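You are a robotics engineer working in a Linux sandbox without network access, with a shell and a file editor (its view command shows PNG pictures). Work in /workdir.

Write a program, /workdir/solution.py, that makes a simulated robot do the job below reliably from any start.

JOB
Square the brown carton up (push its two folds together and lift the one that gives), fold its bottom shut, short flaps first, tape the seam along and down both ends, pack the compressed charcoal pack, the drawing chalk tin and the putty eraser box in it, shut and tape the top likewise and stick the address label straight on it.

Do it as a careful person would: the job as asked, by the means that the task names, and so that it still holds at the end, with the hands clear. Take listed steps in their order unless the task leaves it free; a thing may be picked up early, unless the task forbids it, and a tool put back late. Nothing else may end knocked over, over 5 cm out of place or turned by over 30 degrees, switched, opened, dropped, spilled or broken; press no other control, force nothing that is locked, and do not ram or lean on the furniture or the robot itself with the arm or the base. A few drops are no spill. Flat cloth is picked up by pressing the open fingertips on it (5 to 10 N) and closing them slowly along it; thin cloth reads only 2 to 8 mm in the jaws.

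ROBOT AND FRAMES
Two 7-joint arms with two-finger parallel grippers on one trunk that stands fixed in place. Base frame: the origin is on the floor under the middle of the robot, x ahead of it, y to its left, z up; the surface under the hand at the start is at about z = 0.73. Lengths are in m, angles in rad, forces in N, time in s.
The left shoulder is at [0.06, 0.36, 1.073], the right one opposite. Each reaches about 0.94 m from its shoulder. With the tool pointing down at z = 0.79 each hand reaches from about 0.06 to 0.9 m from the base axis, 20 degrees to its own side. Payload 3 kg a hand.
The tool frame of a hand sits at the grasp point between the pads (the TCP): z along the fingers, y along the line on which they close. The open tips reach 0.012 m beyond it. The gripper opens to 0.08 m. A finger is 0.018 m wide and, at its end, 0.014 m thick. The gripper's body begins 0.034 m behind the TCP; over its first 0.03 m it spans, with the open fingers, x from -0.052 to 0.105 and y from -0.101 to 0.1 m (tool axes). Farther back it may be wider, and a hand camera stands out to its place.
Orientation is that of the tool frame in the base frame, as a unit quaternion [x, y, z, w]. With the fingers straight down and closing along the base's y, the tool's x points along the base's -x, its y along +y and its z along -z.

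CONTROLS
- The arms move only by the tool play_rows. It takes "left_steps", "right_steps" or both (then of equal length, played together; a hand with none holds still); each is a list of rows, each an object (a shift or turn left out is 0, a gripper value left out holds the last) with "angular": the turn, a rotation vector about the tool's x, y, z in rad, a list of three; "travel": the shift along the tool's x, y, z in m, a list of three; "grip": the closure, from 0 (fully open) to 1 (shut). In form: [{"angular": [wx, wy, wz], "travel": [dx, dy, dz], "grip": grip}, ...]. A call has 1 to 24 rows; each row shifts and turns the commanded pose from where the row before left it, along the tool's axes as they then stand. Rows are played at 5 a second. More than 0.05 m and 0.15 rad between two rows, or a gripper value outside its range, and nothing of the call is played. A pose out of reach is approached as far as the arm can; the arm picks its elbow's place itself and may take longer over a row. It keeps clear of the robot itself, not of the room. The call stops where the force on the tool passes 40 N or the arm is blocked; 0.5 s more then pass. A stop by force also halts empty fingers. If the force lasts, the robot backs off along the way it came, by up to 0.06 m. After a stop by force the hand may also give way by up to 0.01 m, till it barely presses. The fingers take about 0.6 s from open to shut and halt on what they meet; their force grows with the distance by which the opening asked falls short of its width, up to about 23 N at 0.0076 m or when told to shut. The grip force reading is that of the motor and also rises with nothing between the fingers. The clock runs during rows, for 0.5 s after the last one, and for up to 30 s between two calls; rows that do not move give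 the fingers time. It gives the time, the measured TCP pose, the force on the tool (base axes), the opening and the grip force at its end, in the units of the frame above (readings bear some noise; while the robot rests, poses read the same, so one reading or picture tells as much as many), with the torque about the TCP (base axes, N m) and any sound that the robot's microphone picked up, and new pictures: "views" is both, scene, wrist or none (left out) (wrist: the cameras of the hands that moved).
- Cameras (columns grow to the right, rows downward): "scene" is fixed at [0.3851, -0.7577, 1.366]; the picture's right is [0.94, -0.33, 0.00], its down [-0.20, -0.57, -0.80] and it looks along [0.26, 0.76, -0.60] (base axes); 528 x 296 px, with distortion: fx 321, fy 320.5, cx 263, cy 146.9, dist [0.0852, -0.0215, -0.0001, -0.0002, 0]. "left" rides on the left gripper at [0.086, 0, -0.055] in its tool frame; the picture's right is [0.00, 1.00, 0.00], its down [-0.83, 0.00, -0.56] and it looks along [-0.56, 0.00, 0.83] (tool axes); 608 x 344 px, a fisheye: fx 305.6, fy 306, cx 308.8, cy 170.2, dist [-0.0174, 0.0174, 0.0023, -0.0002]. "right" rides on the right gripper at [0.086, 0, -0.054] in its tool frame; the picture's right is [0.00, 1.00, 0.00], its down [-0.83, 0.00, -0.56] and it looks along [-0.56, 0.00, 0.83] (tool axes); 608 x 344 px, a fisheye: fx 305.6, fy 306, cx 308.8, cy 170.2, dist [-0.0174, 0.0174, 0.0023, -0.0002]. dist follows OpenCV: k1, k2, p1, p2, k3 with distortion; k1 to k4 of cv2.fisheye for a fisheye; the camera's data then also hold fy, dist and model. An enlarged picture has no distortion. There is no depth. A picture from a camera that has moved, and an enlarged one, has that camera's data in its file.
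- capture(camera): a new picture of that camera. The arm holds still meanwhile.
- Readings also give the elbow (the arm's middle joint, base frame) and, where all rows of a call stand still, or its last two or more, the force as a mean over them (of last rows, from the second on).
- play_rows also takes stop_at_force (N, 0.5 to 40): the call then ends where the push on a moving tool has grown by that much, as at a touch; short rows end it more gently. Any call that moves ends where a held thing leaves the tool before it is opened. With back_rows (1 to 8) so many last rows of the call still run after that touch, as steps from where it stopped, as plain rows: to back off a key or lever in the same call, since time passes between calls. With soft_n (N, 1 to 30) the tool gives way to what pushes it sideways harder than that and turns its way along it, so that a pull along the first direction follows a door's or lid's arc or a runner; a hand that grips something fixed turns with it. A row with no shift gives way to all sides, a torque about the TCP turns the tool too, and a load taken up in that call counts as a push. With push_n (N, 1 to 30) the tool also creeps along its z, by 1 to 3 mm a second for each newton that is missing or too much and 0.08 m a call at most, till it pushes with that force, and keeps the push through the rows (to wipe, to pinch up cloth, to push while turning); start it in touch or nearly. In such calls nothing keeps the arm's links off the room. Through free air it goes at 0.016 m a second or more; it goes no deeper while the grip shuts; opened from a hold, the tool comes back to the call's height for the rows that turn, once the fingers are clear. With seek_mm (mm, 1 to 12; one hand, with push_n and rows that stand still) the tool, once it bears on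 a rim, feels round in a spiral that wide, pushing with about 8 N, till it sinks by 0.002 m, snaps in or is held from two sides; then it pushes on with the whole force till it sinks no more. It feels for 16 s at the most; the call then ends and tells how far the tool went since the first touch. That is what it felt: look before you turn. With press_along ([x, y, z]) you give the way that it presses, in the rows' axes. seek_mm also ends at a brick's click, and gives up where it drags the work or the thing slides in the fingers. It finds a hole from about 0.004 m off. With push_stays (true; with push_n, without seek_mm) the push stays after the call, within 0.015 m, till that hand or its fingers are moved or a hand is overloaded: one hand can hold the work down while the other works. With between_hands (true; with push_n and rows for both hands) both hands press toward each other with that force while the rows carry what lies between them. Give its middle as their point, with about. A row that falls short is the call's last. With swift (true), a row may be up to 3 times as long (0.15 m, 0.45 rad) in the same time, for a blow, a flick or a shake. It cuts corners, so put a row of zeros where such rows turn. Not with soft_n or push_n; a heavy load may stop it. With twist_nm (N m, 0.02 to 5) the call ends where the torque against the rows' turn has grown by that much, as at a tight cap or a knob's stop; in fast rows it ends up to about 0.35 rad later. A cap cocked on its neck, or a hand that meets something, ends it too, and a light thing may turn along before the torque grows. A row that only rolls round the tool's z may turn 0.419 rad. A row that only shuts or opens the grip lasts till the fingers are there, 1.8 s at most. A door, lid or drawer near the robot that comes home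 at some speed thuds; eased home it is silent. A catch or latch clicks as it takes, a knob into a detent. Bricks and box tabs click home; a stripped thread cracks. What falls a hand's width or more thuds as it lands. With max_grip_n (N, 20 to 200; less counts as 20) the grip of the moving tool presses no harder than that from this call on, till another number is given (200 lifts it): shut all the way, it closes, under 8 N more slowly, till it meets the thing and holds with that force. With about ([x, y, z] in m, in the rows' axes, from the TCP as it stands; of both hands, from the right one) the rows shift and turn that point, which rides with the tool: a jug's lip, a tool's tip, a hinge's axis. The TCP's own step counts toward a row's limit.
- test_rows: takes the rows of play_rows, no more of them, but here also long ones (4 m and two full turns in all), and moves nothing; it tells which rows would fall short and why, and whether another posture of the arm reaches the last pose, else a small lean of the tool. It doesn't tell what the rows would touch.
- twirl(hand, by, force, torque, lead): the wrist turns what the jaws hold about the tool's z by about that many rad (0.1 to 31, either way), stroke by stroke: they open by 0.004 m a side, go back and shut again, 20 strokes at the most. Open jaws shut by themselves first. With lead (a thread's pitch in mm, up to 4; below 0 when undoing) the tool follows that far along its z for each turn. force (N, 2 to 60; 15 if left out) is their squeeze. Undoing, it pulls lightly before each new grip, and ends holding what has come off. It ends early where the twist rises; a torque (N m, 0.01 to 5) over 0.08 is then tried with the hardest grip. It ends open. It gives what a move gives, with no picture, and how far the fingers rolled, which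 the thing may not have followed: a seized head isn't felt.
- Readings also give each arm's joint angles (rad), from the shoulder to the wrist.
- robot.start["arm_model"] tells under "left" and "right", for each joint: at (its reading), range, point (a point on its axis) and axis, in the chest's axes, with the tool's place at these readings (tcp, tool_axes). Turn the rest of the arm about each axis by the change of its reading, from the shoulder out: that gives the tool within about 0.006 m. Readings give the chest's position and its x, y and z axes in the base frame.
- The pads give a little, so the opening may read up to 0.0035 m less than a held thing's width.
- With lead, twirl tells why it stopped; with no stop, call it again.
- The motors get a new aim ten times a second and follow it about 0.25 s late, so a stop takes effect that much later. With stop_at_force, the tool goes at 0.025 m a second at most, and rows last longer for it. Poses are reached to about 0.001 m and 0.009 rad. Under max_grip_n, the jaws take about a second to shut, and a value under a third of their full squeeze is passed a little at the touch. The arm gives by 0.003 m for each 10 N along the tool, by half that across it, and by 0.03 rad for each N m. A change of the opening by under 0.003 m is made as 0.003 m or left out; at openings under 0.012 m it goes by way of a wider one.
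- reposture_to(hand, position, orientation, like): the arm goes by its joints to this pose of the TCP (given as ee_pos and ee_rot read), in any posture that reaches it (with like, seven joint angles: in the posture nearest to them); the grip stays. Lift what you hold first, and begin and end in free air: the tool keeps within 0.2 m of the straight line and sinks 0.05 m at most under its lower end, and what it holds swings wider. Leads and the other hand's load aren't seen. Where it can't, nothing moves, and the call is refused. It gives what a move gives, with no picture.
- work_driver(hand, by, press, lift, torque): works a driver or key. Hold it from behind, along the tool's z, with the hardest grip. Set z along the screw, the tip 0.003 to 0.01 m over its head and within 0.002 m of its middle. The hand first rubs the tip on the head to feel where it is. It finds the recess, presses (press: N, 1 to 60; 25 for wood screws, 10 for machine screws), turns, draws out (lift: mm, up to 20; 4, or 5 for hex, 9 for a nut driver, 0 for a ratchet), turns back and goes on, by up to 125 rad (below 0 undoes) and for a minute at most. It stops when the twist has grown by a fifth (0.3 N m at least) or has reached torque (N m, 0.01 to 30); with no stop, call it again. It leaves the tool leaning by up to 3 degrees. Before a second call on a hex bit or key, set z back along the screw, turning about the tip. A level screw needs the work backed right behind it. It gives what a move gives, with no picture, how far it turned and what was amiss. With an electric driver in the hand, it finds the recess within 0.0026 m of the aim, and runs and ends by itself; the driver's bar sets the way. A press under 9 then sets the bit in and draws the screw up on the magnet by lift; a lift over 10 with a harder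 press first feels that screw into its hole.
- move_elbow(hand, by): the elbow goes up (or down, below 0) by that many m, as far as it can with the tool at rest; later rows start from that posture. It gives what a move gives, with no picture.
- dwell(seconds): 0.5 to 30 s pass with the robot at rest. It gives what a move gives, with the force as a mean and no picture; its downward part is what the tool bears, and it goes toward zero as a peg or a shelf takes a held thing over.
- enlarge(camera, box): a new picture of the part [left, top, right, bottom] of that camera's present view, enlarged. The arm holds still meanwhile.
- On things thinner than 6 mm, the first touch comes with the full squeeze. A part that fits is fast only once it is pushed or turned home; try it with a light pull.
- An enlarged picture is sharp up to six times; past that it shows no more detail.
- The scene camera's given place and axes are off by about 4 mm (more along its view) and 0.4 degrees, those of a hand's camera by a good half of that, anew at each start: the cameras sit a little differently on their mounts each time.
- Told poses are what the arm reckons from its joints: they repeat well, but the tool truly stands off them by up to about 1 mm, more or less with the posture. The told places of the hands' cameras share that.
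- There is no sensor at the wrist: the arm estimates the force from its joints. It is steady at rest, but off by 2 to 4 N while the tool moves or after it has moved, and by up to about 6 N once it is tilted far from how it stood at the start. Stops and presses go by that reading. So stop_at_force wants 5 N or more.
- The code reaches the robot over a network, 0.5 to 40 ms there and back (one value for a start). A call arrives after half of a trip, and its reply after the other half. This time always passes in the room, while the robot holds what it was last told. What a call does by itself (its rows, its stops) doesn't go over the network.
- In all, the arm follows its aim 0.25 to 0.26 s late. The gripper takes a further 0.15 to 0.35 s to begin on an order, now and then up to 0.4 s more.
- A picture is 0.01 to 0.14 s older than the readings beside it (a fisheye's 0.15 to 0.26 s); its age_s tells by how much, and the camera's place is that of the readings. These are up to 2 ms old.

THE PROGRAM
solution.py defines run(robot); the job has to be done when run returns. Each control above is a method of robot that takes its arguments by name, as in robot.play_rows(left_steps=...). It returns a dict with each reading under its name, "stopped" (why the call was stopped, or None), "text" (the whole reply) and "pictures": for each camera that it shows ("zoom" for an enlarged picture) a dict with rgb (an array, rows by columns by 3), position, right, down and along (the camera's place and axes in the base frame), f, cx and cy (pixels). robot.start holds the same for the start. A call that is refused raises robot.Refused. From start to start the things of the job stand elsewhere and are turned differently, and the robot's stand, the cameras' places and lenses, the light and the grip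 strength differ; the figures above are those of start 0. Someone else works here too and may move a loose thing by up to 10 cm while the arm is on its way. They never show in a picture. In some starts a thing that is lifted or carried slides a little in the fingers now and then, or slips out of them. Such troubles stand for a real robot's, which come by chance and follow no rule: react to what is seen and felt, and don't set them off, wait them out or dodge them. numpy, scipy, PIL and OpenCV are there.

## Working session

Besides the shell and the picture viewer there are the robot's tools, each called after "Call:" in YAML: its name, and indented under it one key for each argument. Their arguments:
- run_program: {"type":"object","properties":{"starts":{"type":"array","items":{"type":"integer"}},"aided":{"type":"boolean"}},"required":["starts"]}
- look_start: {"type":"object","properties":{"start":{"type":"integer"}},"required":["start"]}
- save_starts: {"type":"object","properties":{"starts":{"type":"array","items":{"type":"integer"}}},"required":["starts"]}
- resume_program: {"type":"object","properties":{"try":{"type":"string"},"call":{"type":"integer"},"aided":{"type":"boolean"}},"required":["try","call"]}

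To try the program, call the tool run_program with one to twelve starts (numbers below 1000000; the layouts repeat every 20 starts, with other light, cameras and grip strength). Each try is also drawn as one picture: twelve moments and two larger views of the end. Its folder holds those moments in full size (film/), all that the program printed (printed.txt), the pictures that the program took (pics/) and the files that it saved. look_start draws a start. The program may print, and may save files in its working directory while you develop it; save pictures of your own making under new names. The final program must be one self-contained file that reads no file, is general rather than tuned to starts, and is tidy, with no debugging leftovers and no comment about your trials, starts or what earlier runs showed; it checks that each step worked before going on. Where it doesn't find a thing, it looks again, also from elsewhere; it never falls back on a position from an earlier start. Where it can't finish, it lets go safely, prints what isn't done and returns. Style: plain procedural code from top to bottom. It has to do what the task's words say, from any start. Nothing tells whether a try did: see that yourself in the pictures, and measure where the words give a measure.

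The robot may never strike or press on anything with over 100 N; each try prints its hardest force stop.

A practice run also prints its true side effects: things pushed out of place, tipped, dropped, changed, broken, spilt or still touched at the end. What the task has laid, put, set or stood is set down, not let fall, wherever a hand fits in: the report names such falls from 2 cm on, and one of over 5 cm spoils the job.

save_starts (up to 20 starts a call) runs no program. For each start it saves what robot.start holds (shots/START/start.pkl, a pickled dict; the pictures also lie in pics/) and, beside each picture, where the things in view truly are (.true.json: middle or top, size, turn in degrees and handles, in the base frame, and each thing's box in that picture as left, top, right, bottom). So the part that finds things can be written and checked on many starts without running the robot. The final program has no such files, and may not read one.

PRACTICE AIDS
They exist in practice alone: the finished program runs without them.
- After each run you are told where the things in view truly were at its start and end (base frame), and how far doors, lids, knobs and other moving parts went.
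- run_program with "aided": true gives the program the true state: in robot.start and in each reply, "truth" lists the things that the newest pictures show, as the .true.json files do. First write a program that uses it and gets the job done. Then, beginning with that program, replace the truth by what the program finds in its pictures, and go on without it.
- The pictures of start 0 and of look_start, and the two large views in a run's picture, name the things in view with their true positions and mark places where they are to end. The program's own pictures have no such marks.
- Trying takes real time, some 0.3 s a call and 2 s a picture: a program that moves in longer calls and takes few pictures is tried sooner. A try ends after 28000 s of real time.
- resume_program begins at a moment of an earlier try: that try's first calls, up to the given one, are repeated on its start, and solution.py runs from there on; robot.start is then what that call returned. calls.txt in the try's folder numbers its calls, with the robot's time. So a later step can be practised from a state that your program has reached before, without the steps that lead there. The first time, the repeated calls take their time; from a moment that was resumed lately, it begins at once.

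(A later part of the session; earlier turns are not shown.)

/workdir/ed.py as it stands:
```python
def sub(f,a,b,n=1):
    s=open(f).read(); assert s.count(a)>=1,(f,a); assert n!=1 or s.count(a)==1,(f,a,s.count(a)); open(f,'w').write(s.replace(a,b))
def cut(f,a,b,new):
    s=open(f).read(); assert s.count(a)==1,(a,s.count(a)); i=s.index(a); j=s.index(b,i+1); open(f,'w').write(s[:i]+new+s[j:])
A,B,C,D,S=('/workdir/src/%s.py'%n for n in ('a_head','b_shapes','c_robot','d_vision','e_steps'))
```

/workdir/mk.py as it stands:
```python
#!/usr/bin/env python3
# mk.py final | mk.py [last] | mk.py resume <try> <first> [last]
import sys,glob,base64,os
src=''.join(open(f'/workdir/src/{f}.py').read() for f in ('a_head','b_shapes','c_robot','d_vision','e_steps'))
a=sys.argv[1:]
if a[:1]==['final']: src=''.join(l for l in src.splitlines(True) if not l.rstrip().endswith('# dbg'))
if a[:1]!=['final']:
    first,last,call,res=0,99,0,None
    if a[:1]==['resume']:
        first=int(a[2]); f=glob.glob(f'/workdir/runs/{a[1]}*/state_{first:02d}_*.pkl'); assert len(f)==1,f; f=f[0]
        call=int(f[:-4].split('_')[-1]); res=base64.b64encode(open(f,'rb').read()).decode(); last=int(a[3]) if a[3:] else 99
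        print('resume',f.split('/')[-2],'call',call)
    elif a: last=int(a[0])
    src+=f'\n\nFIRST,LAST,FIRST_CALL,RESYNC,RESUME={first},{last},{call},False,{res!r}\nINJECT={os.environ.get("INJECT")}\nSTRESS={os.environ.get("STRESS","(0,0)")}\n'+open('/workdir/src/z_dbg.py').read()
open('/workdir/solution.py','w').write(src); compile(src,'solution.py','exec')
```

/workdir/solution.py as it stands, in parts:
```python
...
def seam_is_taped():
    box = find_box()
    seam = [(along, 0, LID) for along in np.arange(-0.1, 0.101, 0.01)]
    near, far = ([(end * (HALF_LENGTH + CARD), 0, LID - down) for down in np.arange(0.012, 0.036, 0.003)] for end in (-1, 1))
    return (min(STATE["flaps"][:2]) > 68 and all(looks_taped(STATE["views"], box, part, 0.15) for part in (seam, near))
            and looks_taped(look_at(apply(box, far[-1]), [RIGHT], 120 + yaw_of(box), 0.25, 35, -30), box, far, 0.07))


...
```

View /workdir/v/a.png

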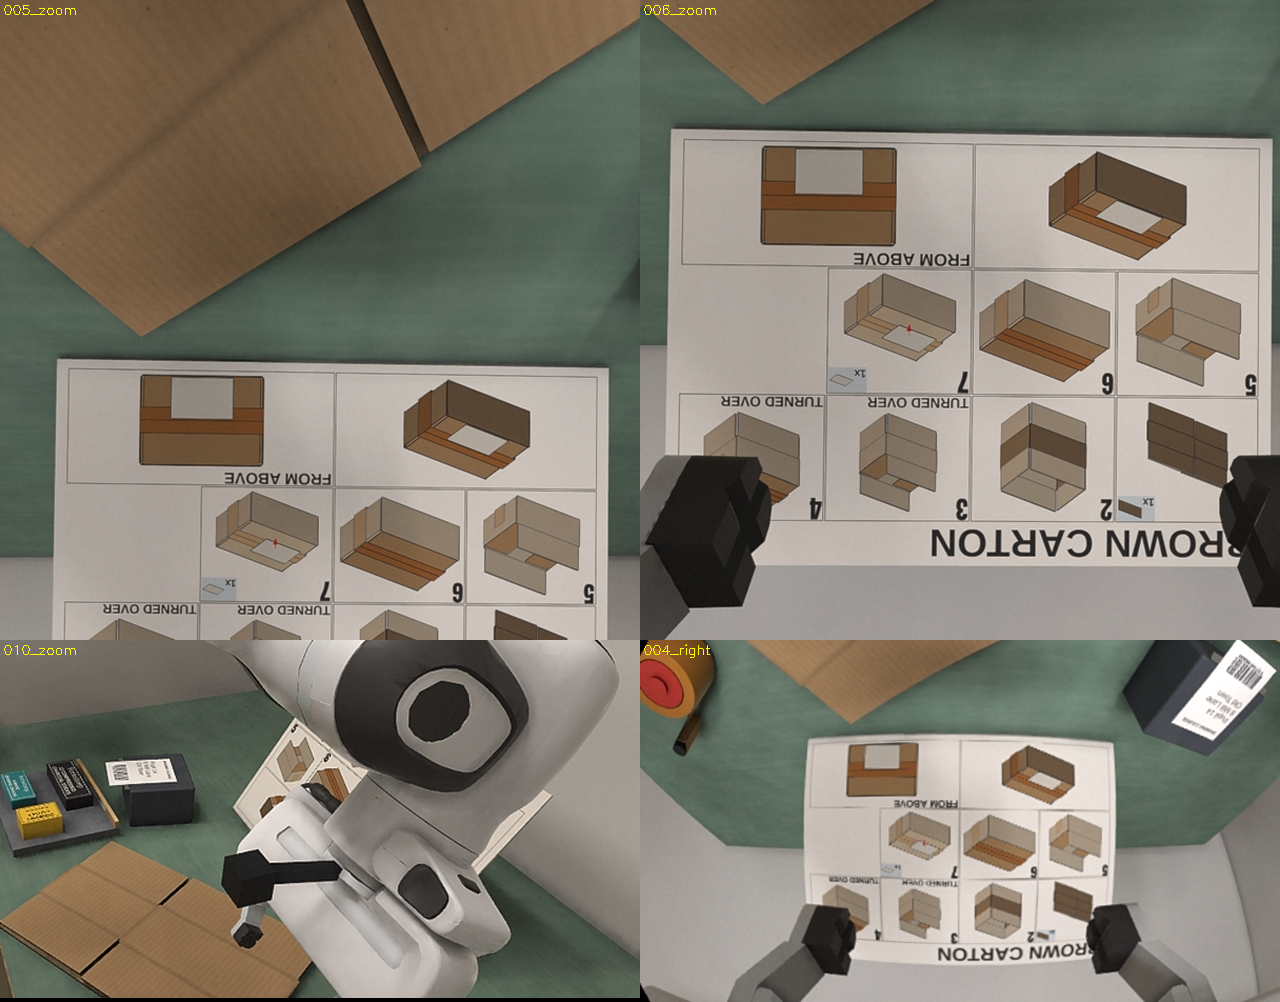

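```bash
cd /workdir; python3 - <<'EOF'
from ed import *
sub(S,"box, far, 0.07))","box, far, 0.1))")
EOF
python3 mk.py; grep -n "^STRESS\|^INJECT" solution.py
```

```text
1683:INJECT=None
1684:STRESS=(0,0)
1765:INJECT = globals().get('INJECT')
```

Call:
run_program:
  starts: [260,261,264,265,268,269,270,272,273,275,277,278]
  aided: true

```text
start 260: the program ran to its end; ended at 829 s after 462 calls; force stops 0; side effects: none; picture: runs/128_start260/film.png
truly, at the start (base frame, m): brown carton middle [0.591, -0.132, 0.732], turned -59.0 degrees; compressed charcoal pack middle [0.611, 0.18, 0.76], turned -89.0 degrees; brown carton inside top [0.557, -0.152, 0.813], turned -59.0 degrees; drawing chalk tin middle [0.521, 0.193, 0.759], turned -89.0 degrees; putty eraser box middle [0.533, 0.079, 0.765], turned 1.0 degrees; address label middle [0.722, 0.11, 0.805], turned -103.0 degrees; order board middle [0.567, 0.149, 0.746], turned -89.0 degrees; brown carton back bottom flap middle [0.6, -0.313, 0.741], turned to 0.0 degrees (shut 90.0, open 0.0); brown carton back wall middle [0.674, -0.268, 0.741], turned to 178.0 degrees (shut 90.0, open 0.0); brown carton front bottom flap middle [0.517, -0.176, 0.732], turned to 0.0 degrees (shut 90.0, open 0.0); brown carton back top flap middle [0.748, -0.223, 0.741], turned to 0.0 degrees (shut 90.0, open 0.0); red tape gun middle [0.661, -0.513, 0.759], turned 3.0 degrees; brown carton left bottom flap middle [0.505, -0.149, 0.738], turned to 0.0 degrees (shut 90.0, open 0.0); label feeder middle [0.747, 0.104, 0.767], turned -103.0 degrees; brown carton left wall middle [0.576, -0.106, 0.738], turned to 2.0 degrees (shut 90.0, open 0.0); brown carton left top flap middle [0.646, -0.063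, 0.738], turned to 0.0 degrees (shut 90.0, open 0.0)
truly, at the end (base frame, m): brown carton middle [0.622, -0.251, 0.777], turned 180.0 degrees; address label middle [0.615, -0.132, 0.825], turned -90.0 degrees; order board middle [0.567, 0.149, 0.746], turned -89.0 degrees; red tape gun middle [0.661, -0.51, 0.759], turned 3.0 degrees; brown carton back top flap middle [0.621, -0.128, 0.823], turned to 90.3 degrees (shut 90.0, open 0.0); brown carton back wall middle [0.621, -0.088, 0.777], turned to 90.7 degrees (shut 90.0, open 0.0); label feeder middle [0.747, 0.104, 0.767], turned -103.0 degrees; brown carton right top flap middle [0.551, -0.169, 0.819], turned to 90.0 degrees (shut 90.0, open 0.0)
truly, parts that move: brown carton back bottom flap turns from 90 (shut) to 0 (open) degrees: 0 at the start, -2.4 to 90.3 on the way, 90 at the end; brown carton back wall turns from 90 (shut) to 0 (open) degrees: 178 at the start, 45 to 178 on the way, 90.7 at the end; brown carton front bottom flap turns from 90 (shut) to 0 (open) degrees: 0 at the start, 0 to 90.3 on the way, 90 at the end; brown carton back top flap turns from 90 (shut) to 0 (open) degrees: 0 at the start, -84.3 to 90.3 on the way, 90.3 at the end; brown carton left bottom flap turns from 90 (shut) to 0 (open) degrees: 0 at the start, 0 to 157 on the way, 89.7 at the end; brown carton left wall turns from 90 (shut) to 0 (open) degrees: 2 at the start, 2 to 135 on the way, 89.3 at the end; brown carton left top flap turns from 90 (shut) to 0 (open) degrees: 0 at the start, 0 to 165.9 on the way, 90 at the end; brown carton front top flap turns from 90 (shut) to 0 (open) degrees: 0 at the start, -85.1 to 90.3 on the way, 90.2 at the end
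[20 #462] The carton is packed, taped and labelled.
[20 #462] end #462 t829 cpu 18

start 261: the program ran to its end; ended at 867 s after 481 calls; force stops 0; side effects: none; picture: runs/128_start261/film.png
truly, at the start (base frame, m): brown carton middle [0.594, -0.054, 0.732], turned -89.0 degrees; compressed charcoal pack middle [0.602, 0.25, 0.76], turned -99.0 degrees; brown carton inside top [0.554, -0.054, 0.813], turned -89.0 degrees; drawing chalk tin middle [0.515, 0.278, 0.759], turned -99.0 degrees; putty eraser box middle [0.508, 0.163, 0.765], turned -9.0 degrees; address label middle [0.739, 0.126, 0.805], turned -60.0 degrees; brown carton back wall middle [0.596, -0.214, 0.741], turned to 178.0 degrees (shut 90.0, open 0.0); brown carton left wall middle [0.593, -0.024, 0.738], turned to 2.0 degrees (shut 90.0, open 0.0); order board middle [0.553, 0.227, 0.746], turned -99.0 degrees; brown carton back top flap middle [0.682, -0.212, 0.741], turned to 0.0 degrees (shut 90.0, open 0.0); brown carton front top flap middle [0.68, -0.053, 0.732], turned to 0.0 degrees (shut 90.0, open 0.0); brown carton left top flap middle [0.676, -0.022, 0.738], turned to 0.0 degrees (shut 90.0, open 0.0); brown carton right wall middle [0.596, -0.244, 0.735], turned to 2.0 degrees (shut 90.0, open 0.0); brown carton back bottom flap middle [0.509, -0.215, 0.741], turned to 0.0 degrees (shut 90.0, open 0.0); brown carton front bottom flap middle [0.507, -0.055, 0.732], turned to 0.0 degrees (shut 90.0, open 0.0); brown carton left bottom flap middle [0.511, -0.025, 0.738], turned to 0.0 degrees (shut 90.0, open 0.0)
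truly, at the end (base frame, m): brown carton middle [0.622, -0.253, 0.777], turned 180.0 degrees; address label middle [0.616, -0.131, 0.825], turned -91.0 degrees; order board middle [0.553, 0.227, 0.746], turned -99.0 degrees; red tape gun middle [0.612, -0.41, 0.759], turned 8.0 degrees; brown carton back top flap middle [0.62, -0.13, 0.823], turned to 90.3 degrees (shut 90.0, open 0.0); brown carton back wall middle [0.621, -0.089, 0.777], turned to 90.9 degrees (shut 90.0, open 0.0); label feeder middle [0.762, 0.139, 0.767], turned -60.0 degrees; brown carton right top flap middle [0.55, -0.17, 0.819], turned to 90.0 degrees (shut 90.0, open 0.0)
truly, parts that move: brown carton back wall turns from 90 (shut) to 0 (open) degrees: 178 at the start, 45 to 178 on the way, 90.9 at the end; brown carton left wall turns from 90 (shut) to 0 (open) degrees: 2 at the start, 2 to 135 on the way, 89.1 at the end; brown carton back top flap turns from 90 (shut) to 0 (open) degrees: 0 at the start, -85.1 to 90.3 on the way, 90.3 at the end; brown carton front top flap turns from 90 (shut) to 0 (open) degrees: 0 at the start, -84.9 to 90.3 on the way, 90.2 at the end; brown carton left top flap turns from 90 (shut) to 0 (open) degrees: 0 at the start, 0 to 148.3 on the way, 90 at the end; brown carton right wall turns from 90 (shut) to 0 (open) degrees: 2 at the start, 2 to 135 on the way, 89.1 at the end; brown carton back bottom flap turns from 90 (shut) to 0 (open) degrees: 0 at the start, -2.6 to 90.3 on the way, 90 at the end; brown carton front bottom flap turns from 90 (shut) to 0 (open) degrees: 0 at the start, 0 to 90.3 on the way, 90 at the end
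[20 #481] The carton is packed, taped and labelled.
[20 #481] end #481 t867 cpu 19

start 264: the program ran to its end; ended at 875 s after 494 calls; force stops 0; side effects: none; picture: runs/128_start264/film.png
truly, at the start (base frame, m): brown carton middle [0.543, -0.07, 0.732], turned -95.0 degrees; compressed charcoal pack middle [0.57, 0.223, 0.76], turned -84.0 degrees; brown carton inside top [0.503, -0.066, 0.813], turned -95.0 degrees; drawing chalk tin middle [0.479, 0.229, 0.759], turned -84.0 degrees; putty eraser box middle [0.5, 0.116, 0.765], turned 6.0 degrees; address label middle [0.685, 0.222, 0.805], turned -95.0 degrees; order board middle [0.528, 0.189, 0.746], turned -84.0 degrees; brown carton back top flap middle [0.614, -0.237, 0.741], turned to 0.0 degrees (shut 90.0, open 0.0); brown carton back wall middle [0.528, -0.229, 0.741], turned to 178.0 degrees (shut 90.0, open 0.0); label feeder middle [0.711, 0.22, 0.767], turned -95.0 degrees; brown carton front top flap middle [0.629, -0.078, 0.732], turned to 0.0 degrees (shut 90.0, open 0.0); brown carton left top flap middle [0.627, -0.047, 0.738], turned to 0.0 degrees (shut 90.0, open 0.0); brown carton left wall middle [0.545, -0.04, 0.738], turned to 2.0 degrees (shut 90.0, open 0.0); brown carton right wall middle [0.526, -0.259, 0.735], turned to 2.0 degrees (shut 90.0, open 0.0); brown carton back bottom flap middle [0.442, -0.222, 0.741], turned to 0.0 degrees (shut 90.0, open 0.0); brown carton front bottom flap middle [0.457, -0.062, 0.732], turned to 0.0 degrees (shut 90.0, open 0.0)
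truly, at the end (base frame, m): brown carton middle [0.62, -0.254, 0.777], turned 180.0 degrees; address label middle [0.614, -0.132, 0.825], turned -90.0 degrees; order board middle [0.528, 0.189, 0.746], turned -84.0 degrees; red tape gun middle [0.587, -0.446, 0.759], turned 32.0 degrees; label feeder middle [0.711, 0.22, 0.767], turned -95.0 degrees; brown carton back top flap middle [0.619, -0.131, 0.823], turned to 90.2 degrees (shut 90.0, open 0.0); brown carton back wall middle [0.619, -0.091, 0.777], turned to 90.7 degrees (shut 90.0, open 0.0); brown carton right top flap middle [0.548, -0.172, 0.819], turned to 89.9 degrees (shut 90.0, open 0.0)
truly, parts that move: brown carton back top flap turns from 90 (shut) to 0 (open) degrees: 0 at the start, -84 to 90.3 on the way, 90.2 at the end; brown carton back wall turns from 90 (shut) to 0 (open) degrees: 178 at the start, 45 to 178 on the way, 90.7 at the end; brown carton front top flap turns from 90 (shut) to 0 (open) degrees: 0 at the start, -85.1 to 90.3 on the way, 90.2 at the end; brown carton left top flap turns from 90 (shut) to 0 (open) degrees: 0 at the start, 0 to 148.9 on the way, 89.9 at the end; brown carton left wall turns from 90 (shut) to 0 (open) degrees: 2 at the start, 2 to 135 on the way, 89.3 at the end; brown carton right wall turns from 90 (shut) to 0 (open) degrees: 2 at the start, 2 to 135 on the way, 89.3 at the end; brown carton back bottom flap turns from 90 (shut) to 0 (open) degrees: 0 at the start, -2.4 to 90.3 on the way, 90 at the end; brown carton front bottom flap turns from 90 (shut) to 0 (open) degrees: 0 at the start, -0.2 to 90.3 on the way, 90 at the end
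[20 #494] The carton is packed, taped and labelled.
[20 #494] end #494 t875 cpu 19

start 265: the program ran to its end; ended at 925 s after 521 calls; force stops 0; side effects: none; picture: runs/128_start265/film.png
truly, at the start (base frame, m): brown carton middle [0.684, -0.128, 0.732], turned -107.0 degrees; compressed charcoal pack middle [0.567, 0.132, 0.76], turned 92.0 degrees; brown carton inside top [0.646, -0.116, 0.813], turned -107.0 degrees; drawing chalk tin middle [0.658, 0.12, 0.759], turned 92.0 degrees; putty eraser box middle [0.644, 0.235, 0.765], turned -178.0 degrees; address label middle [0.784, 0.107, 0.805], turned -120.0 degrees; brown carton back bottom flap middle [0.554, -0.255, 0.741], turned to 0.0 degrees (shut 90.0, open 0.0); brown carton right bottom flap middle [0.549, -0.285, 0.735], turned to -0.0 degrees (shut 90.0, open 0.0); brown carton back wall middle [0.636, -0.28, 0.741], turned to 178.0 degrees (shut 90.0, open 0.0); brown carton front bottom flap middle [0.602, -0.102, 0.732], turned to 0.0 degrees (shut 90.0, open 0.0); brown carton back top flap middle [0.719, -0.306, 0.741], turned to 0.0 degrees (shut 90.0, open 0.0); brown carton left bottom flap middle [0.614, -0.074, 0.738], turned to 0.0 degrees (shut 90.0, open 0.0); brown carton left wall middle [0.693, -0.099, 0.738], turned to 2.0 degrees (shut 90.0, open 0.0); order board middle [0.611, 0.164, 0.746], turned 92.0 degrees; brown carton front top flap middle [0.767, -0.154, 0.732], turned to 0.0 degrees (shut 90.0, open 0.0); brown carton left top flap middle [0.772, -0.124, 0.738], turned to 0.0 degrees (shut 90.0, open 0.0)
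truly, at the end (base frame, m): brown carton middle [0.628, -0.251, 0.777], turned 180.0 degrees; address label middle [0.619, -0.126, 0.825], turned -90.0 degrees; order board middle [0.611, 0.164, 0.746], turned 92.0 degrees; red tape gun middle [0.698, -0.545, 0.759], turned -7.0 degrees; brown carton back top flap middle [0.625, -0.128, 0.823], turned to 90.3 degrees (shut 90.0, open 0.0); brown carton back wall middle [0.626, -0.088, 0.777], turned to 91.1 degrees (shut 90.0, open 0.0); brown carton right top flap middle [0.556, -0.168, 0.819], turned to 90.0 degrees (shut 90.0, open 0.0)
truly, parts that move: brown carton back bottom flap turns from 90 (shut) to 0 (open) degrees: 0 at the start, -2.3 to 90.4 on the way, 90 at the end; brown carton right bottom flap turns from 90 (shut) to 0 (open) degrees: -0 at the start, -0 to 152.9 on the way, 89.7 at the end; brown carton back wall turns from 90 (shut) to 0 (open) degrees: 178 at the start, 45 to 178 on the way, 91.1 at the end; brown carton front bottom flap turns from 90 (shut) to 0 (open) degrees: 0 at the start, 0 to 90.3 on the way, 90 at the end; brown carton back top flap turns from 90 (shut) to 0 (open) degrees: 0 at the start, -84.6 to 90.3 on the way, 90.3 at the end; brown carton left bottom flap turns from 90 (shut) to 0 (open) degrees: 0 at the start, 0 to 148.4 on the way, 89.7 at the end; brown carton left wall turns from 90 (shut) to 0 (open) degrees: 2 at the start, 2 to 135 on the way, 88.9 at the end; brown carton front top flap turns from 90 (shut) to 0 (open) degrees: 0 at the start, -84.8 to 90.3 on the way, 90.2 at the end
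[11 #272] Trouble: the chalk tin has slid in the jaws
[12 #320] Trouble: the eraser box has slid in the jaws
[20 #521] The carton is packed, taped and labelled.
[20 #521] end #521 t924 cpu 21

start 268: the program ran to its end; ended at 834 s after 473 calls; force stops 0; side effects: none; picture: runs/128_start268/film.png
truly, at the start (base frame, m): brown carton middle [0.643, -0.155, 0.732], turned -90.0 degrees; compressed charcoal pack middle [0.654, 0.12, 0.76], turned -95.0 degrees; brown carton inside top [0.603, -0.155, 0.813], turned -90.0 degrees; drawing chalk tin middle [0.565, 0.142, 0.759], turned -95.0 degrees; putty eraser box middle [0.566, 0.027, 0.765], turned -5.0 degrees; address label middle [0.775, 0.032, 0.805], turned -104.0 degrees; brown carton front bottom flap middle [0.557, -0.155, 0.732], turned to 0.0 degrees (shut 90.0, open 0.0); brown carton left bottom flap middle [0.561, -0.125, 0.738], turned to 0.0 degrees (shut 90.0, open 0.0); order board middle [0.606, 0.094, 0.746], turned -95.0 degrees; brown carton back bottom flap middle [0.557, -0.315, 0.741], turned to 0.0 degrees (shut 90.0, open 0.0); brown carton right bottom flap middle [0.561, -0.345, 0.735], turned to -0.0 degrees (shut 90.0, open 0.0); brown carton left wall middle [0.643, -0.125, 0.738], turned to 2.0 degrees (shut 90.0, open 0.0); brown carton back wall middle [0.643, -0.315, 0.741], turned to 178.0 degrees (shut 90.0, open 0.0); brown carton right wall middle [0.643, -0.345, 0.735], turned to 2.0 degrees (shut 90.0, open 0.0); brown carton left top flap middle [0.725, -0.125, 0.738], turned to 0.0 degrees (shut 90.0, open 0.0); brown carton front top flap middle [0.729, -0.155, 0.732], turned to 0.0 degrees (shut 90.0, open 0.0)
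truly, at the end (base frame, m): brown carton middle [0.624, -0.318, 0.777], turned 179.0 degrees; address label middle [0.618, -0.196, 0.826], turned -91.0 degrees; order board middle [0.606, 0.094, 0.746], turned -95.0 degrees; red tape gun middle [0.68, -0.562, 0.759], turned 3.0 degrees; brown carton front top flap middle [0.625, -0.278, 0.823], turned to 90.2 degrees (shut 90.0, open 0.0)
truly, parts that move: brown carton front bottom flap turns from 90 (shut) to 0 (open) degrees: 0 at the start, 0 to 90.3 on the way, 90 at the end; brown carton left bottom flap turns from 90 (shut) to 0 (open) degrees: 0 at the start, 0 to 146.6 on the way, 89.7 at the end; brown carton back bottom flap turns from 90 (shut) to 0 (open) degrees: 0 at the start, -2.4 to 90.3 on the way, 90 at the end; brown carton right bottom flap turns from 90 (shut) to 0 (open) degrees: -0 at the start, -0 to 148.8 on the way, 89.7 at the end; brown carton left wall turns from 90 (shut) to 0 (open) degrees: 2 at the start, 2 to 135 on the way, 87.9 at the end; brown carton back wall turns from 90 (shut) to 0 (open) degrees: 178 at the start, 45 to 178 on the way, 92.1 at the end; brown carton right wall turns from 90 (shut) to 0 (open) degrees: 2 at the start, 2 to 135 on the way, 87.9 at the end; brown carton left top flap turns from 90 (shut) to 0 (open) degrees: 0 at the start, 0 to 147.7 on the way, 90 at the end
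[20 #473] The carton is packed, taped and labelled.
[20 #473] end #473 t834 cpu 19

start 269: the program ran to its end; ended at 886 s after 513 calls; force stops 1, the hardest at 40 N; side effects: none; picture: runs/128_start269/film.png
truly, at the start (base frame, m): brown carton middle [0.593, -0.055, 0.732], turned -90.0 degrees; compressed charcoal pack middle [0.596, 0.223, 0.76], turned -84.0 degrees; brown carton inside top [0.553, -0.055, 0.813], turned -90.0 degrees; drawing chalk tin middle [0.505, 0.229, 0.759], turned -84.0 degrees; putty eraser box middle [0.527, 0.115, 0.765], turned 6.0 degrees; address label middle [0.729, 0.216, 0.805], turned -63.0 degrees; order board middle [0.554, 0.188, 0.746], turned -84.0 degrees; brown carton back wall middle [0.593, -0.215, 0.741], turned to 178.0 degrees (shut 90.0, open 0.0); brown carton back top flap middle [0.679, -0.215, 0.741], turned to 0.0 degrees (shut 90.0, open 0.0); brown carton back bottom flap middle [0.507, -0.215, 0.741], turned to 0.0 degrees (shut 90.0, open 0.0); brown carton left wall middle [0.593, -0.025, 0.738], turned to 2.0 degrees (shut 90.0, open 0.0); brown carton front top flap middle [0.679, -0.055, 0.732], turned to 0.0 degrees (shut 90.0, open 0.0); brown carton left top flap middle [0.675, -0.025, 0.738], turned to 0.0 degrees (shut 90.0, open 0.0); brown carton front bottom flap middle [0.507, -0.055, 0.732], turned to 0.0 degrees (shut 90.0, open 0.0); brown carton left bottom flap middle [0.511, -0.025, 0.738], turned to 0.0 degrees (shut 90.0, open 0.0); label feeder middle [0.752, 0.228, 0.767], turned -63.0 degrees
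truly, at the end (base frame, m): brown carton middle [0.621, -0.258, 0.777], turned 179.0 degrees; address label middle [0.616, -0.138, 0.825], turned -91.0 degrees; order board middle [0.555, 0.188, 0.746], turned -84.0 degrees; red tape gun middle [0.663, -0.456, 0.759], turned 16.0 degrees; brown carton back top flap middle [0.62, -0.135, 0.823], turned to 90.3 degrees (shut 90.0, open 0.0); brown carton back wall middle [0.621, -0.094, 0.777], turned to 90.7 degrees (shut 90.0, open 0.0); label feeder middle [0.752, 0.228, 0.767], turned -63.0 degrees; brown carton right top flap middle [0.55, -0.175, 0.819], turned to 90.0 degrees (shut 90.0, open 0.0)
truly, parts that move: brown carton back wall turns from 90 (shut) to 0 (open) degrees: 178 at the start, 45 to 178 on the way, 90.7 at the end; brown carton back top flap turns from 90 (shut) to 0 (open) degrees: 0 at the start, -84.9 to 90.3 on the way, 90.3 at the end; brown carton back bottom flap turns from 90 (shut) to 0 (open) degrees: 0 at the start, -2.6 to 90.3 on the way, 90 at the end; brown carton left wall turns from 90 (shut) to 0 (open) degrees: 2 at the start, 2 to 135 on the way, 89.3 at the end; brown carton front top flap turns from 90 (shut) to 0 (open) degrees: 0 at the start, -85.7 to 90.3 on the way, 90.2 at the end; brown carton left top flap turns from 90 (shut) to 0 (open) degrees: 0 at the start, 0 to 148.6 on the way, 90 at the end; brown carton front bottom flap turns from 90 (shut) to 0 (open) degrees: 0 at the start, -0.7 to 90.3 on the way, 90 at the end; brown carton left bottom flap turns from 90 (shut) to 0 (open) degrees: 0 at the start, 0 to 150.5 on the way, 89.7 at the end
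[10 #249] Trouble: stopped in row 1 (left hand): the force on the tool passed its limit at 40 N (the readings are from after the stop); the commanded pose is now the meas
[20 #513] The carton is packed, taped and labelled.
[20 #513] end #513 t886 cpu 21

start 270: the program ran to its end; ended at 825 s after 464 calls; force stops 0; side effects: none; picture: runs/128_start270/film.png
truly, at the start (base frame, m): brown carton middle [0.593, -0.133, 0.732], turned -82.0 degrees; compressed charcoal pack middle [0.599, 0.142, 0.76], turned -89.0 degrees; brown carton inside top [0.554, -0.139, 0.813], turned -82.0 degrees; drawing chalk tin middle [0.509, 0.156, 0.759], turned -89.0 degrees; putty eraser box middle [0.52, 0.041, 0.765], turned 1.0 degrees; address label middle [0.727, 0.119, 0.805], turned -81.0 degrees; brown carton back wall middle [0.614, -0.292, 0.741], turned to 178.0 degrees (shut 90.0, open 0.0); brown carton back bottom flap middle [0.529, -0.303, 0.741], turned to 0.0 degrees (shut 90.0, open 0.0); brown carton right bottom flap middle [0.537, -0.333, 0.735], turned to -0.0 degrees (shut 90.0, open 0.0); brown carton back top flap middle [0.7, -0.28, 0.741], turned to 0.0 degrees (shut 90.0, open 0.0); label feeder middle [0.753, 0.123, 0.767], turned -81.0 degrees; order board middle [0.555, 0.112, 0.746], turned -89.0 degrees; brown carton front bottom flap middle [0.507, -0.145, 0.732], turned to 0.0 degrees (shut 90.0, open 0.0); brown carton left wall middle [0.589, -0.103, 0.738], turned to 2.0 degrees (shut 90.0, open 0.0); brown carton front top flap middle [0.679, -0.122, 0.732], turned to 0.0 degrees (shut 90.0, open 0.0); brown carton left bottom flap middle [0.507, -0.114, 0.738], turned to 0.0 degrees (shut 90.0, open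 0.0)
truly, at the end (base frame, m): brown carton middle [0.627, -0.287, 0.777], turned -180.0 degrees; address label middle [0.615, -0.166, 0.825], turned -90.0 degrees; order board middle [0.555, 0.112, 0.746], turned -89.0 degrees; red tape gun middle [0.631, -0.567, 0.759], turned 7.0 degrees; label feeder middle [0.753, 0.123, 0.767], turned -81.0 degrees; brown carton back top flap middle [0.62, -0.164, 0.823], turned to 90.3 degrees (shut 90.0, open 0.0)
truly, parts that move: brown carton back wall turns from 90 (shut) to 0 (open) degrees: 178 at the start, 45 to 178 on the way, 92.4 at the end; brown carton back bottom flap turns from 90 (shut) to 0 (open) degrees: 0 at the start, -2.4 to 90.3 on the way, 90 at the end; brown carton right bottom flap turns from 90 (shut) to 0 (open) degrees: -0 at the start, -0 to 150.1 on the way, 89.7 at the end; brown carton back top flap turns from 90 (shut) to 0 (open) degrees: 0 at the start, -84.5 to 90.3 on the way, 90.3 at the end; brown carton front bottom flap turns from 90 (shut) to 0 (open) degrees: 0 at the start, 0 to 90.3 on the way, 90 at the end; brown carton left wall turns from 90 (shut) to 0 (open) degrees: 2 at the start, 2 to 135 on the way, 87.6 at the end; brown carton front top flap turns from 90 (shut) to 0 (open) degrees: 0 at the start, -85.4 to 90.3 on the way, 90.2 at the end; brown carton left bottom flap turns from 90 (shut) to 0 (open) degrees: 0 at the start, 0 to 151.3 on the way, 89.7 at the end
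[20 #464] The carton is packed, taped and labelled.
[20 #464] end #464 t825 cpu 19

start 272: the program ran to its end; ended at 823 s after 461 calls; force stops 0; side effects: none; picture: runs/128_start272/film.png
truly, at the start (base frame, m): brown carton middle [0.537, -0.163, 0.732], turned -90.0 degrees; compressed charcoal pack middle [0.551, 0.132, 0.76], turned -88.0 degrees; brown carton inside top [0.497, -0.164, 0.813], turned -90.0 degrees; drawing chalk tin middle [0.461, 0.143, 0.759], turned -88.0 degrees; putty eraser box middle [0.475, 0.029, 0.765], turned 2.0 degrees; address label middle [0.655, 0.07, 0.805], turned -87.0 degrees; label feeder middle [0.681, 0.071, 0.767], turned -87.0 degrees; order board middle [0.508, 0.1, 0.746], turned -88.0 degrees; brown carton left wall middle [0.537, -0.133, 0.738], turned to 2.0 degrees (shut 90.0, open 0.0); brown carton back wall middle [0.538, -0.323, 0.741], turned to 178.0 degrees (shut 90.0, open 0.0); brown carton left bottom flap middle [0.455, -0.134, 0.738], turned to 0.0 degrees (shut 90.0, open 0.0); brown carton front bottom flap middle [0.451, -0.164, 0.732], turned to 0.0 degrees (shut 90.0, open 0.0); brown carton back bottom flap middle [0.451, -0.324, 0.741], turned to 0.0 degrees (shut 90.0, open 0.0); brown carton left top flap middle [0.619, -0.133, 0.738], turned to 0.0 degrees (shut 90.0, open 0.0); brown carton front top flap middle [0.623, -0.163, 0.732], turned to 0.0 degrees (shut 90.0, open 0.0); brown carton back top flap middle [0.624, -0.323, 0.741], turned to 0.0 degrees (shut 90.0, open 0.0)
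truly, at the end (base frame, m): brown carton middle [0.623, -0.314, 0.777], turned -180.0 degrees; address label middle [0.614, -0.192, 0.826], turned -89.0 degrees; order board middle [0.508, 0.1, 0.746], turned -88.0 degrees; red tape gun middle [0.588, -0.538, 0.759], turned 2.0 degrees; label feeder middle [0.681, 0.071, 0.767], turned -87.0 degrees; brown carton front top flap middle [0.623, -0.273, 0.823], turned to 90.2 degrees (shut 90.0, open 0.0)
truly, parts that move: brown carton left wall turns from 90 (shut) to 0 (open) degrees: 2 at the start, 2 to 135 on the way, 88.8 at the end; brown carton back wall turns from 90 (shut) to 0 (open) degrees: 178 at the start, 45 to 178 on the way, 91.2 at the end; brown carton left bottom flap turns from 90 (shut) to 0 (open) degrees: 0 at the start, 0 to 152.9 on the way, 89.7 at the end; brown carton front bottom flap turns from 90 (shut) to 0 (open) degrees: 0 at the start, -0.2 to 90.3 on the way, 90 at the end; brown carton back bottom flap turns from 90 (shut) to 0 (open) degrees: 0 at the start, -2.5 to 90.3 on the way, 90 at the end; brown carton left top flap turns from 90 (shut) to 0 (open) degrees: 0 at the start, 0 to 150.7 on the way, 90 at the end; brown carton front top flap turns from 90 (shut) to 0 (open) degrees: 0 at the start, -85 to 90.3 on the way, 90.2 at the end; brown carton back top flap turns from 90 (shut) to 0 (open) degrees: 0 at the start, -84.2 to 90.3 on the way, 90.3 at the end
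[20 #461] The carton is packed, taped and labelled.
[20 #461] end #461 t823 cpu 19

start 273: the program ran to its end; ended at 883 s after 496 calls; force stops 1, the hardest at 40 N; side effects: none; picture: runs/128_start273/film.png
truly, at the start (base frame, m): brown carton middle [0.54, -0.111, 0.732], turned -78.0 degrees; compressed charcoal pack middle [0.543, 0.183, 0.76], turned -83.0 degrees; brown carton inside top [0.502, -0.12, 0.813], turned -78.0 degrees; drawing chalk tin middle [0.452, 0.187, 0.759], turned -83.0 degrees; putty eraser box middle [0.476, 0.074, 0.765], turned 7.0 degrees; address label middle [0.684, 0.141, 0.805], turned -97.0 degrees; order board middle [0.502, 0.148, 0.746], turned -83.0 degrees; brown carton back wall middle [0.575, -0.267, 0.741], turned to 178.0 degrees (shut 90.0, open 0.0); brown carton back top flap middle [0.659, -0.249, 0.741], turned to 0.0 degrees (shut 90.0, open 0.0); brown carton right wall middle [0.581, -0.297, 0.735], turned to 2.0 degrees (shut 90.0, open 0.0); label feeder middle [0.709, 0.138, 0.767], turned -97.0 degrees; brown carton right top flap middle [0.662, -0.279, 0.735], turned to -0.0 degrees (shut 90.0, open 0.0); brown carton back bottom flap middle [0.49, -0.286, 0.741], turned to 0.0 degrees (shut 90.0, open 0.0); brown carton right bottom flap middle [0.501, -0.314, 0.735], turned to -0.0 degrees (shut 90.0, open 0.0); brown carton front top flap middle [0.625, -0.092, 0.732], turned to 0.0 degrees (shut 90.0, open 0.0); brown carton left wall middle [0.534, -0.082, 0.738], turned to 2.0 degrees (shut 90.0, open 0.0)
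truly, at the end (base frame, m): brown carton middle [0.627, -0.262, 0.777], turned 180.0 degrees; address label middle [0.616, -0.141, 0.825], turned -90.0 degrees; order board middle [0.502, 0.148, 0.746], turned -83.0 degrees; red tape gun middle [0.626, -0.522, 0.759], turned 28.0 degrees; label feeder middle [0.709, 0.138, 0.767], turned -97.0 degrees; brown carton back top flap middle [0.62, -0.139, 0.823], turned to 90.3 degrees (shut 90.0, open 0.0); brown carton back wall middle [0.62, -0.098, 0.777], turned to 92.4 degrees (shut 90.0, open 0.0); brown carton right top flap middle [0.552, -0.179, 0.819], turned to 90.6 degrees (shut 90.0, open 0.0)
truly, parts that move: brown carton back wall turns from 90 (shut) to 0 (open) degrees: 178 at the start, 45 to 178 on the way, 92.4 at the end; brown carton back top flap turns from 90 (shut) to 0 (open) degrees: 0 at the start, -83.9 to 90.3 on the way, 90.3 at the end; brown carton right wall turns from 90 (shut) to 0 (open) degrees: 2 at the start, 2 to 135 on the way, 87.6 at the end; brown carton right top flap turns from 90 (shut) to 0 (open) degrees: -0 at the start, -0 to 149.8 on the way, 90.6 at the end; brown carton back bottom flap turns from 90 (shut) to 0 (open) degrees: 0 at the start, -2.4 to 90.3 on the way, 90 at the end; brown carton right bottom flap turns from 90 (shut) to 0 (open) degrees: -0 at the start, -0 to 149.6 on the way, 89.7 at the end; brown carton front top flap turns from 90 (shut) to 0 (open) degrees: 0 at the start, -85.6 to 90.3 on the way, 90.2 at the end; brown carton left wall turns from 90 (shut) to 0 (open) degrees: 2 at the start, 2 to 135 on the way, 87.6 at the end
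[10 #241] Trouble: stopped in row 1 (left hand): the force on the tool passed its limit at 40 N (the readings are from after the stop); the commanded pose is now the meas
[20 #496] The carton is packed, taped and labelled.
[20 #496] end #496 t883 cpu 20

start 275: the program ran to its end; ended at 824 s after 470 calls; force stops 0; side effects: none; picture: runs/128_start275/film.png
truly, at the start (base frame, m): brown carton middle [0.638, -0.183, 0.732], turned -75.0 degrees; compressed charcoal pack middle [0.643, 0.151, 0.76], turned -79.0 degrees; brown carton inside top [0.6, -0.193, 0.813], turned -75.0 degrees; drawing chalk tin middle [0.552, 0.148, 0.759], turned -79.0 degrees; putty eraser box middle [0.584, 0.037, 0.765], turned 11.0 degrees; address label middle [0.772, 0.076, 0.805], turned -80.0 degrees; order board middle [0.605, 0.113, 0.746], turned -79.0 degrees; brown carton left bottom flap middle [0.55, -0.175, 0.738], turned to 0.0 degrees (shut 90.0, open 0.0); brown carton front bottom flap middle [0.554, -0.205, 0.732], turned to 0.0 degrees (shut 90.0, open 0.0); brown carton back bottom flap middle [0.595, -0.36, 0.741], turned to 0.0 degrees (shut 90.0, open 0.0); brown carton left wall middle [0.63, -0.154, 0.738], turned to 2.0 degrees (shut 90.0, open 0.0); brown carton right bottom flap middle [0.607, -0.388, 0.735], turned to -0.0 degrees (shut 90.0, open 0.0); label feeder middle [0.798, 0.081, 0.767], turned -80.0 degrees; brown carton back wall middle [0.679, -0.338, 0.741], turned to 178.0 degrees (shut 90.0, open 0.0); brown carton left top flap middle [0.71, -0.133, 0.738], turned to 0.0 degrees (shut 90.0, open 0.0); brown carton front top flap middle [0.721, -0.161, 0.732], turned to 0.0 degrees (shut 90.0, open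 0.0)
truly, at the end (base frame, m): brown carton middle [0.626, -0.303, 0.777], turned -179.0 degrees; address label middle [0.614, -0.182, 0.825], turned -90.0 degrees; order board middle [0.605, 0.113, 0.746], turned -79.0 degrees; red tape gun middle [0.684, -0.515, 0.759], turned 4.0 degrees; brown carton front top flap middle [0.625, -0.262, 0.823], turned to 90.2 degrees (shut 90.0, open 0.0)
truly, parts that move: brown carton left bottom flap turns from 90 (shut) to 0 (open) degrees: 0 at the start, 0 to 150.3 on the way, 89.7 at the end; brown carton front bottom flap turns from 90 (shut) to 0 (open) degrees: 0 at the start, 0 to 90.3 on the way, 90 at the end; brown carton back bottom flap turns from 90 (shut) to 0 (open) degrees: 0 at the start, -2.4 to 90.3 on the way, 90 at the end; brown carton left wall turns from 90 (shut) to 0 (open) degrees: 2 at the start, 2 to 135 on the way, 87.6 at the end; brown carton right bottom flap turns from 90 (shut) to 0 (open) degrees: -0 at the start, -0 to 148.4 on the way, 89.7 at the end; brown carton back wall turns from 90 (shut) to 0 (open) degrees: 178 at the start, 45 to 178 on the way, 92.4 at the end; brown carton left top flap turns from 90 (shut) to 0 (open) degrees: 0 at the start, 0 to 150.5 on the way, 90.7 at the end; brown carton front top flap turns from 90 (shut) to 0 (open) degrees: 0 at the start, -85.7 to 90.3 on the way, 90.2 at the end
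[20 #470] The carton is packed, taped and labelled.
[20 #470] end #470 t824 cpu 19

start 277: the program ran to its end; ended at 882 s after 499 calls; force stops 0; side effects: none; picture: runs/128_start277/film.png
truly, at the start (base frame, m): brown carton middle [0.543, -0.105, 0.732], turned -90.0 degrees; compressed charcoal pack middle [0.552, 0.18, 0.76], turned -90.0 degrees; brown carton inside top [0.503, -0.105, 0.813], turned -90.0 degrees; drawing chalk tin middle [0.462, 0.195, 0.759], turned -90.0 degrees; putty eraser box middle [0.472, 0.08, 0.765], turned 0.0 degrees; address label middle [0.66, 0.14, 0.805], turned -90.0 degrees; brown carton back wall middle [0.543, -0.265, 0.741], turned to 178.0 degrees (shut 90.0, open 0.0); brown carton back bottom flap middle [0.457, -0.265, 0.741], turned to 0.0 degrees (shut 90.0, open 0.0); brown carton right wall middle [0.543, -0.295, 0.735], turned to 2.0 degrees (shut 90.0, open 0.0); brown carton back top flap middle [0.629, -0.265, 0.741], turned to 0.0 degrees (shut 90.0, open 0.0); brown carton right bottom flap middle [0.461, -0.295, 0.735], turned to -0.0 degrees (shut 90.0, open 0.0); brown carton left wall middle [0.543, -0.075, 0.738], turned to 2.0 degrees (shut 90.0, open 0.0); brown carton front bottom flap middle [0.457, -0.105, 0.732], turned to 0.0 degrees (shut 90.0, open 0.0); brown carton left bottom flap middle [0.461, -0.075, 0.738], turned to 0.0 degrees (shut 90.0, open 0.0); order board middle [0.507, 0.15, 0.746], turned -90.0 degrees; brown carton front top flap middle [0.629, -0.105, 0.732], turned to 0.0 degrees (shut 90.0, open 0.0)
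truly, at the end (base frame, m): brown carton middle [0.624, -0.258, 0.777], turned -180.0 degrees; address label middle [0.615, -0.137, 0.825], turned -90.0 degrees; order board middle [0.507, 0.15, 0.746], turned -90.0 degrees; red tape gun middle [0.575, -0.494, 0.759], turned 11.0 degrees; label feeder middle [0.686, 0.14, 0.767], turned -90.0 degrees; brown carton back top flap middle [0.619, -0.136, 0.823], turned to 90.3 degrees (shut 90.0, open 0.0); brown carton back wall middle [0.619, -0.095, 0.777], turned to 91.5 degrees (shut 90.0, open 0.0); brown carton right top flap middle [0.55, -0.176, 0.819], turned to 90.0 degrees (shut 90.0, open 0.0)
truly, parts that move: brown carton back wall turns from 90 (shut) to 0 (open) degrees: 178 at the start, 45 to 178 on the way, 91.5 at the end; brown carton back bottom flap turns from 90 (shut) to 0 (open) degrees: 0 at the start, -2.3 to 90.3 on the way, 90 at the end; brown carton right wall turns from 90 (shut) to 0 (open) degrees: 2 at the start, 2 to 135 on the way, 88.5 at the end; brown carton back top flap turns from 90 (shut) to 0 (open) degrees: 0 at the start, -84.7 to 90.3 on the way, 90.3 at the end; brown carton right bottom flap turns from 90 (shut) to 0 (open) degrees: -0 at the start, -0 to 154.7 on the way, 89.7 at the end; brown carton left wall turns from 90 (shut) to 0 (open) degrees: 2 at the start, 2 to 135 on the way, 88.5 at the end; brown carton front bottom flap turns from 90 (shut) to 0 (open) degrees: 0 at the start, 0 to 90.3 on the way, 90 at the end; brown carton left bottom flap turns from 90 (shut) to 0 (open) degrees: 0 at the start, 0 to 150.8 on the way, 89.7 at the end
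[20 #499] The carton is packed, taped and labelled.
[20 #499] end #499 t882 cpu 19

start 278: the program ran to its end; ended at 840 s after 472 calls; force stops 0; side effects: none; picture: runs/128_start278/film.png
truly, at the start (base frame, m): brown carton middle [0.63, -0.112, 0.732], turned -91.0 degrees; compressed charcoal pack middle [0.583, 0.238, 0.76], turned -92.0 degrees; brown carton inside top [0.591, -0.112, 0.813], turned -91.0 degrees; drawing chalk tin middle [0.493, 0.256, 0.759], turned -92.0 degrees; putty eraser box middle [0.499, 0.141, 0.765], turned -2.0 degrees; address label middle [0.729, 0.135, 0.805], turned -98.0 degrees; order board middle [0.537, 0.209, 0.746], turned -92.0 degrees; brown carton back wall middle [0.629, -0.272, 0.741], turned to 178.0 degrees (shut 90.0, open 0.0); brown carton back top flap middle [0.715, -0.273, 0.741], turned to 0.0 degrees (shut 90.0, open 0.0); label feeder middle [0.755, 0.132, 0.767], turned -98.0 degrees; brown carton left wall middle [0.631, -0.082, 0.738], turned to 2.0 degrees (shut 90.0, open 0.0); brown carton front top flap middle [0.717, -0.113, 0.732], turned to 0.0 degrees (shut 90.0, open 0.0); brown carton left top flap middle [0.713, -0.083, 0.738], turned to 0.0 degrees (shut 90.0, open 0.0); brown carton back bottom flap middle [0.542, -0.271, 0.741], turned to 0.0 degrees (shut 90.0, open 0.0); brown carton front bottom flap middle [0.544, -0.112, 0.732], turned to 0.0 degrees (shut 90.0, open 0.0); brown carton left bottom flap middle [0.548, -0.081, 0.738], turned to 0.0 degrees (shut 90.0, open 0.0)
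truly, at the end (base frame, m): brown carton middle [0.63, -0.251, 0.777], turned -179.0 degrees; address label middle [0.616, -0.127, 0.825], turned -89.0 degrees; order board middle [0.537, 0.209, 0.746], turned -92.0 degrees; red tape gun middle [0.673, -0.503, 0.759], turned 33.0 degrees; brown carton back top flap middle [0.621, -0.128, 0.823], turned to 90.3 degrees (shut 90.0, open 0.0); brown carton back wall middle [0.621, -0.088, 0.777], turned to 92.2 degrees (shut 90.0, open 0.0); label feeder middle [0.755, 0.132, 0.767], turned -98.0 degrees; brown carton right top flap middle [0.554, -0.169, 0.819], turned to 90.9 degrees (shut 90.0, open 0.0)
truly, parts that move: brown carton back wall turns from 90 (shut) to 0 (open) degrees: 178 at the start, 45 to 178 on the way, 92.2 at the end; brown carton back top flap turns from 90 (shut) to 0 (open) degrees: 0 at the start, -85.4 to 90.3 on the way, 90.3 at the end; brown carton left wall turns from 90 (shut) to 0 (open) degrees: 2 at the start, 2 to 135 on the way, 87.8 at the end; brown carton front top flap turns from 90 (shut) to 0 (open) degrees: 0 at the start, -85.3 to 90.3 on the way, 90.2 at the end; brown carton left top flap turns from 90 (shut) to 0 (open) degrees: 0 at the start, 0 to 149.8 on the way, 90 at the end; brown carton back bottom flap turns from 90 (shut) to 0 (open) degrees: 0 at the start, -2.7 to 90.3 on the way, 90 at the end; brown carton front bottom flap turns from 90 (shut) to 0 (open) degrees: 0 at the start, 0 to 90.3 on the way, 90 at the end; brown carton left bottom flap turns from 90 (shut) to 0 (open) degrees: 0 at the start, 0 to 149.6 on the way, 89.7 at the end
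[20 #472] The carton is packed, taped and labelled.
[20 #472] end #472 t840 cpu 27
```

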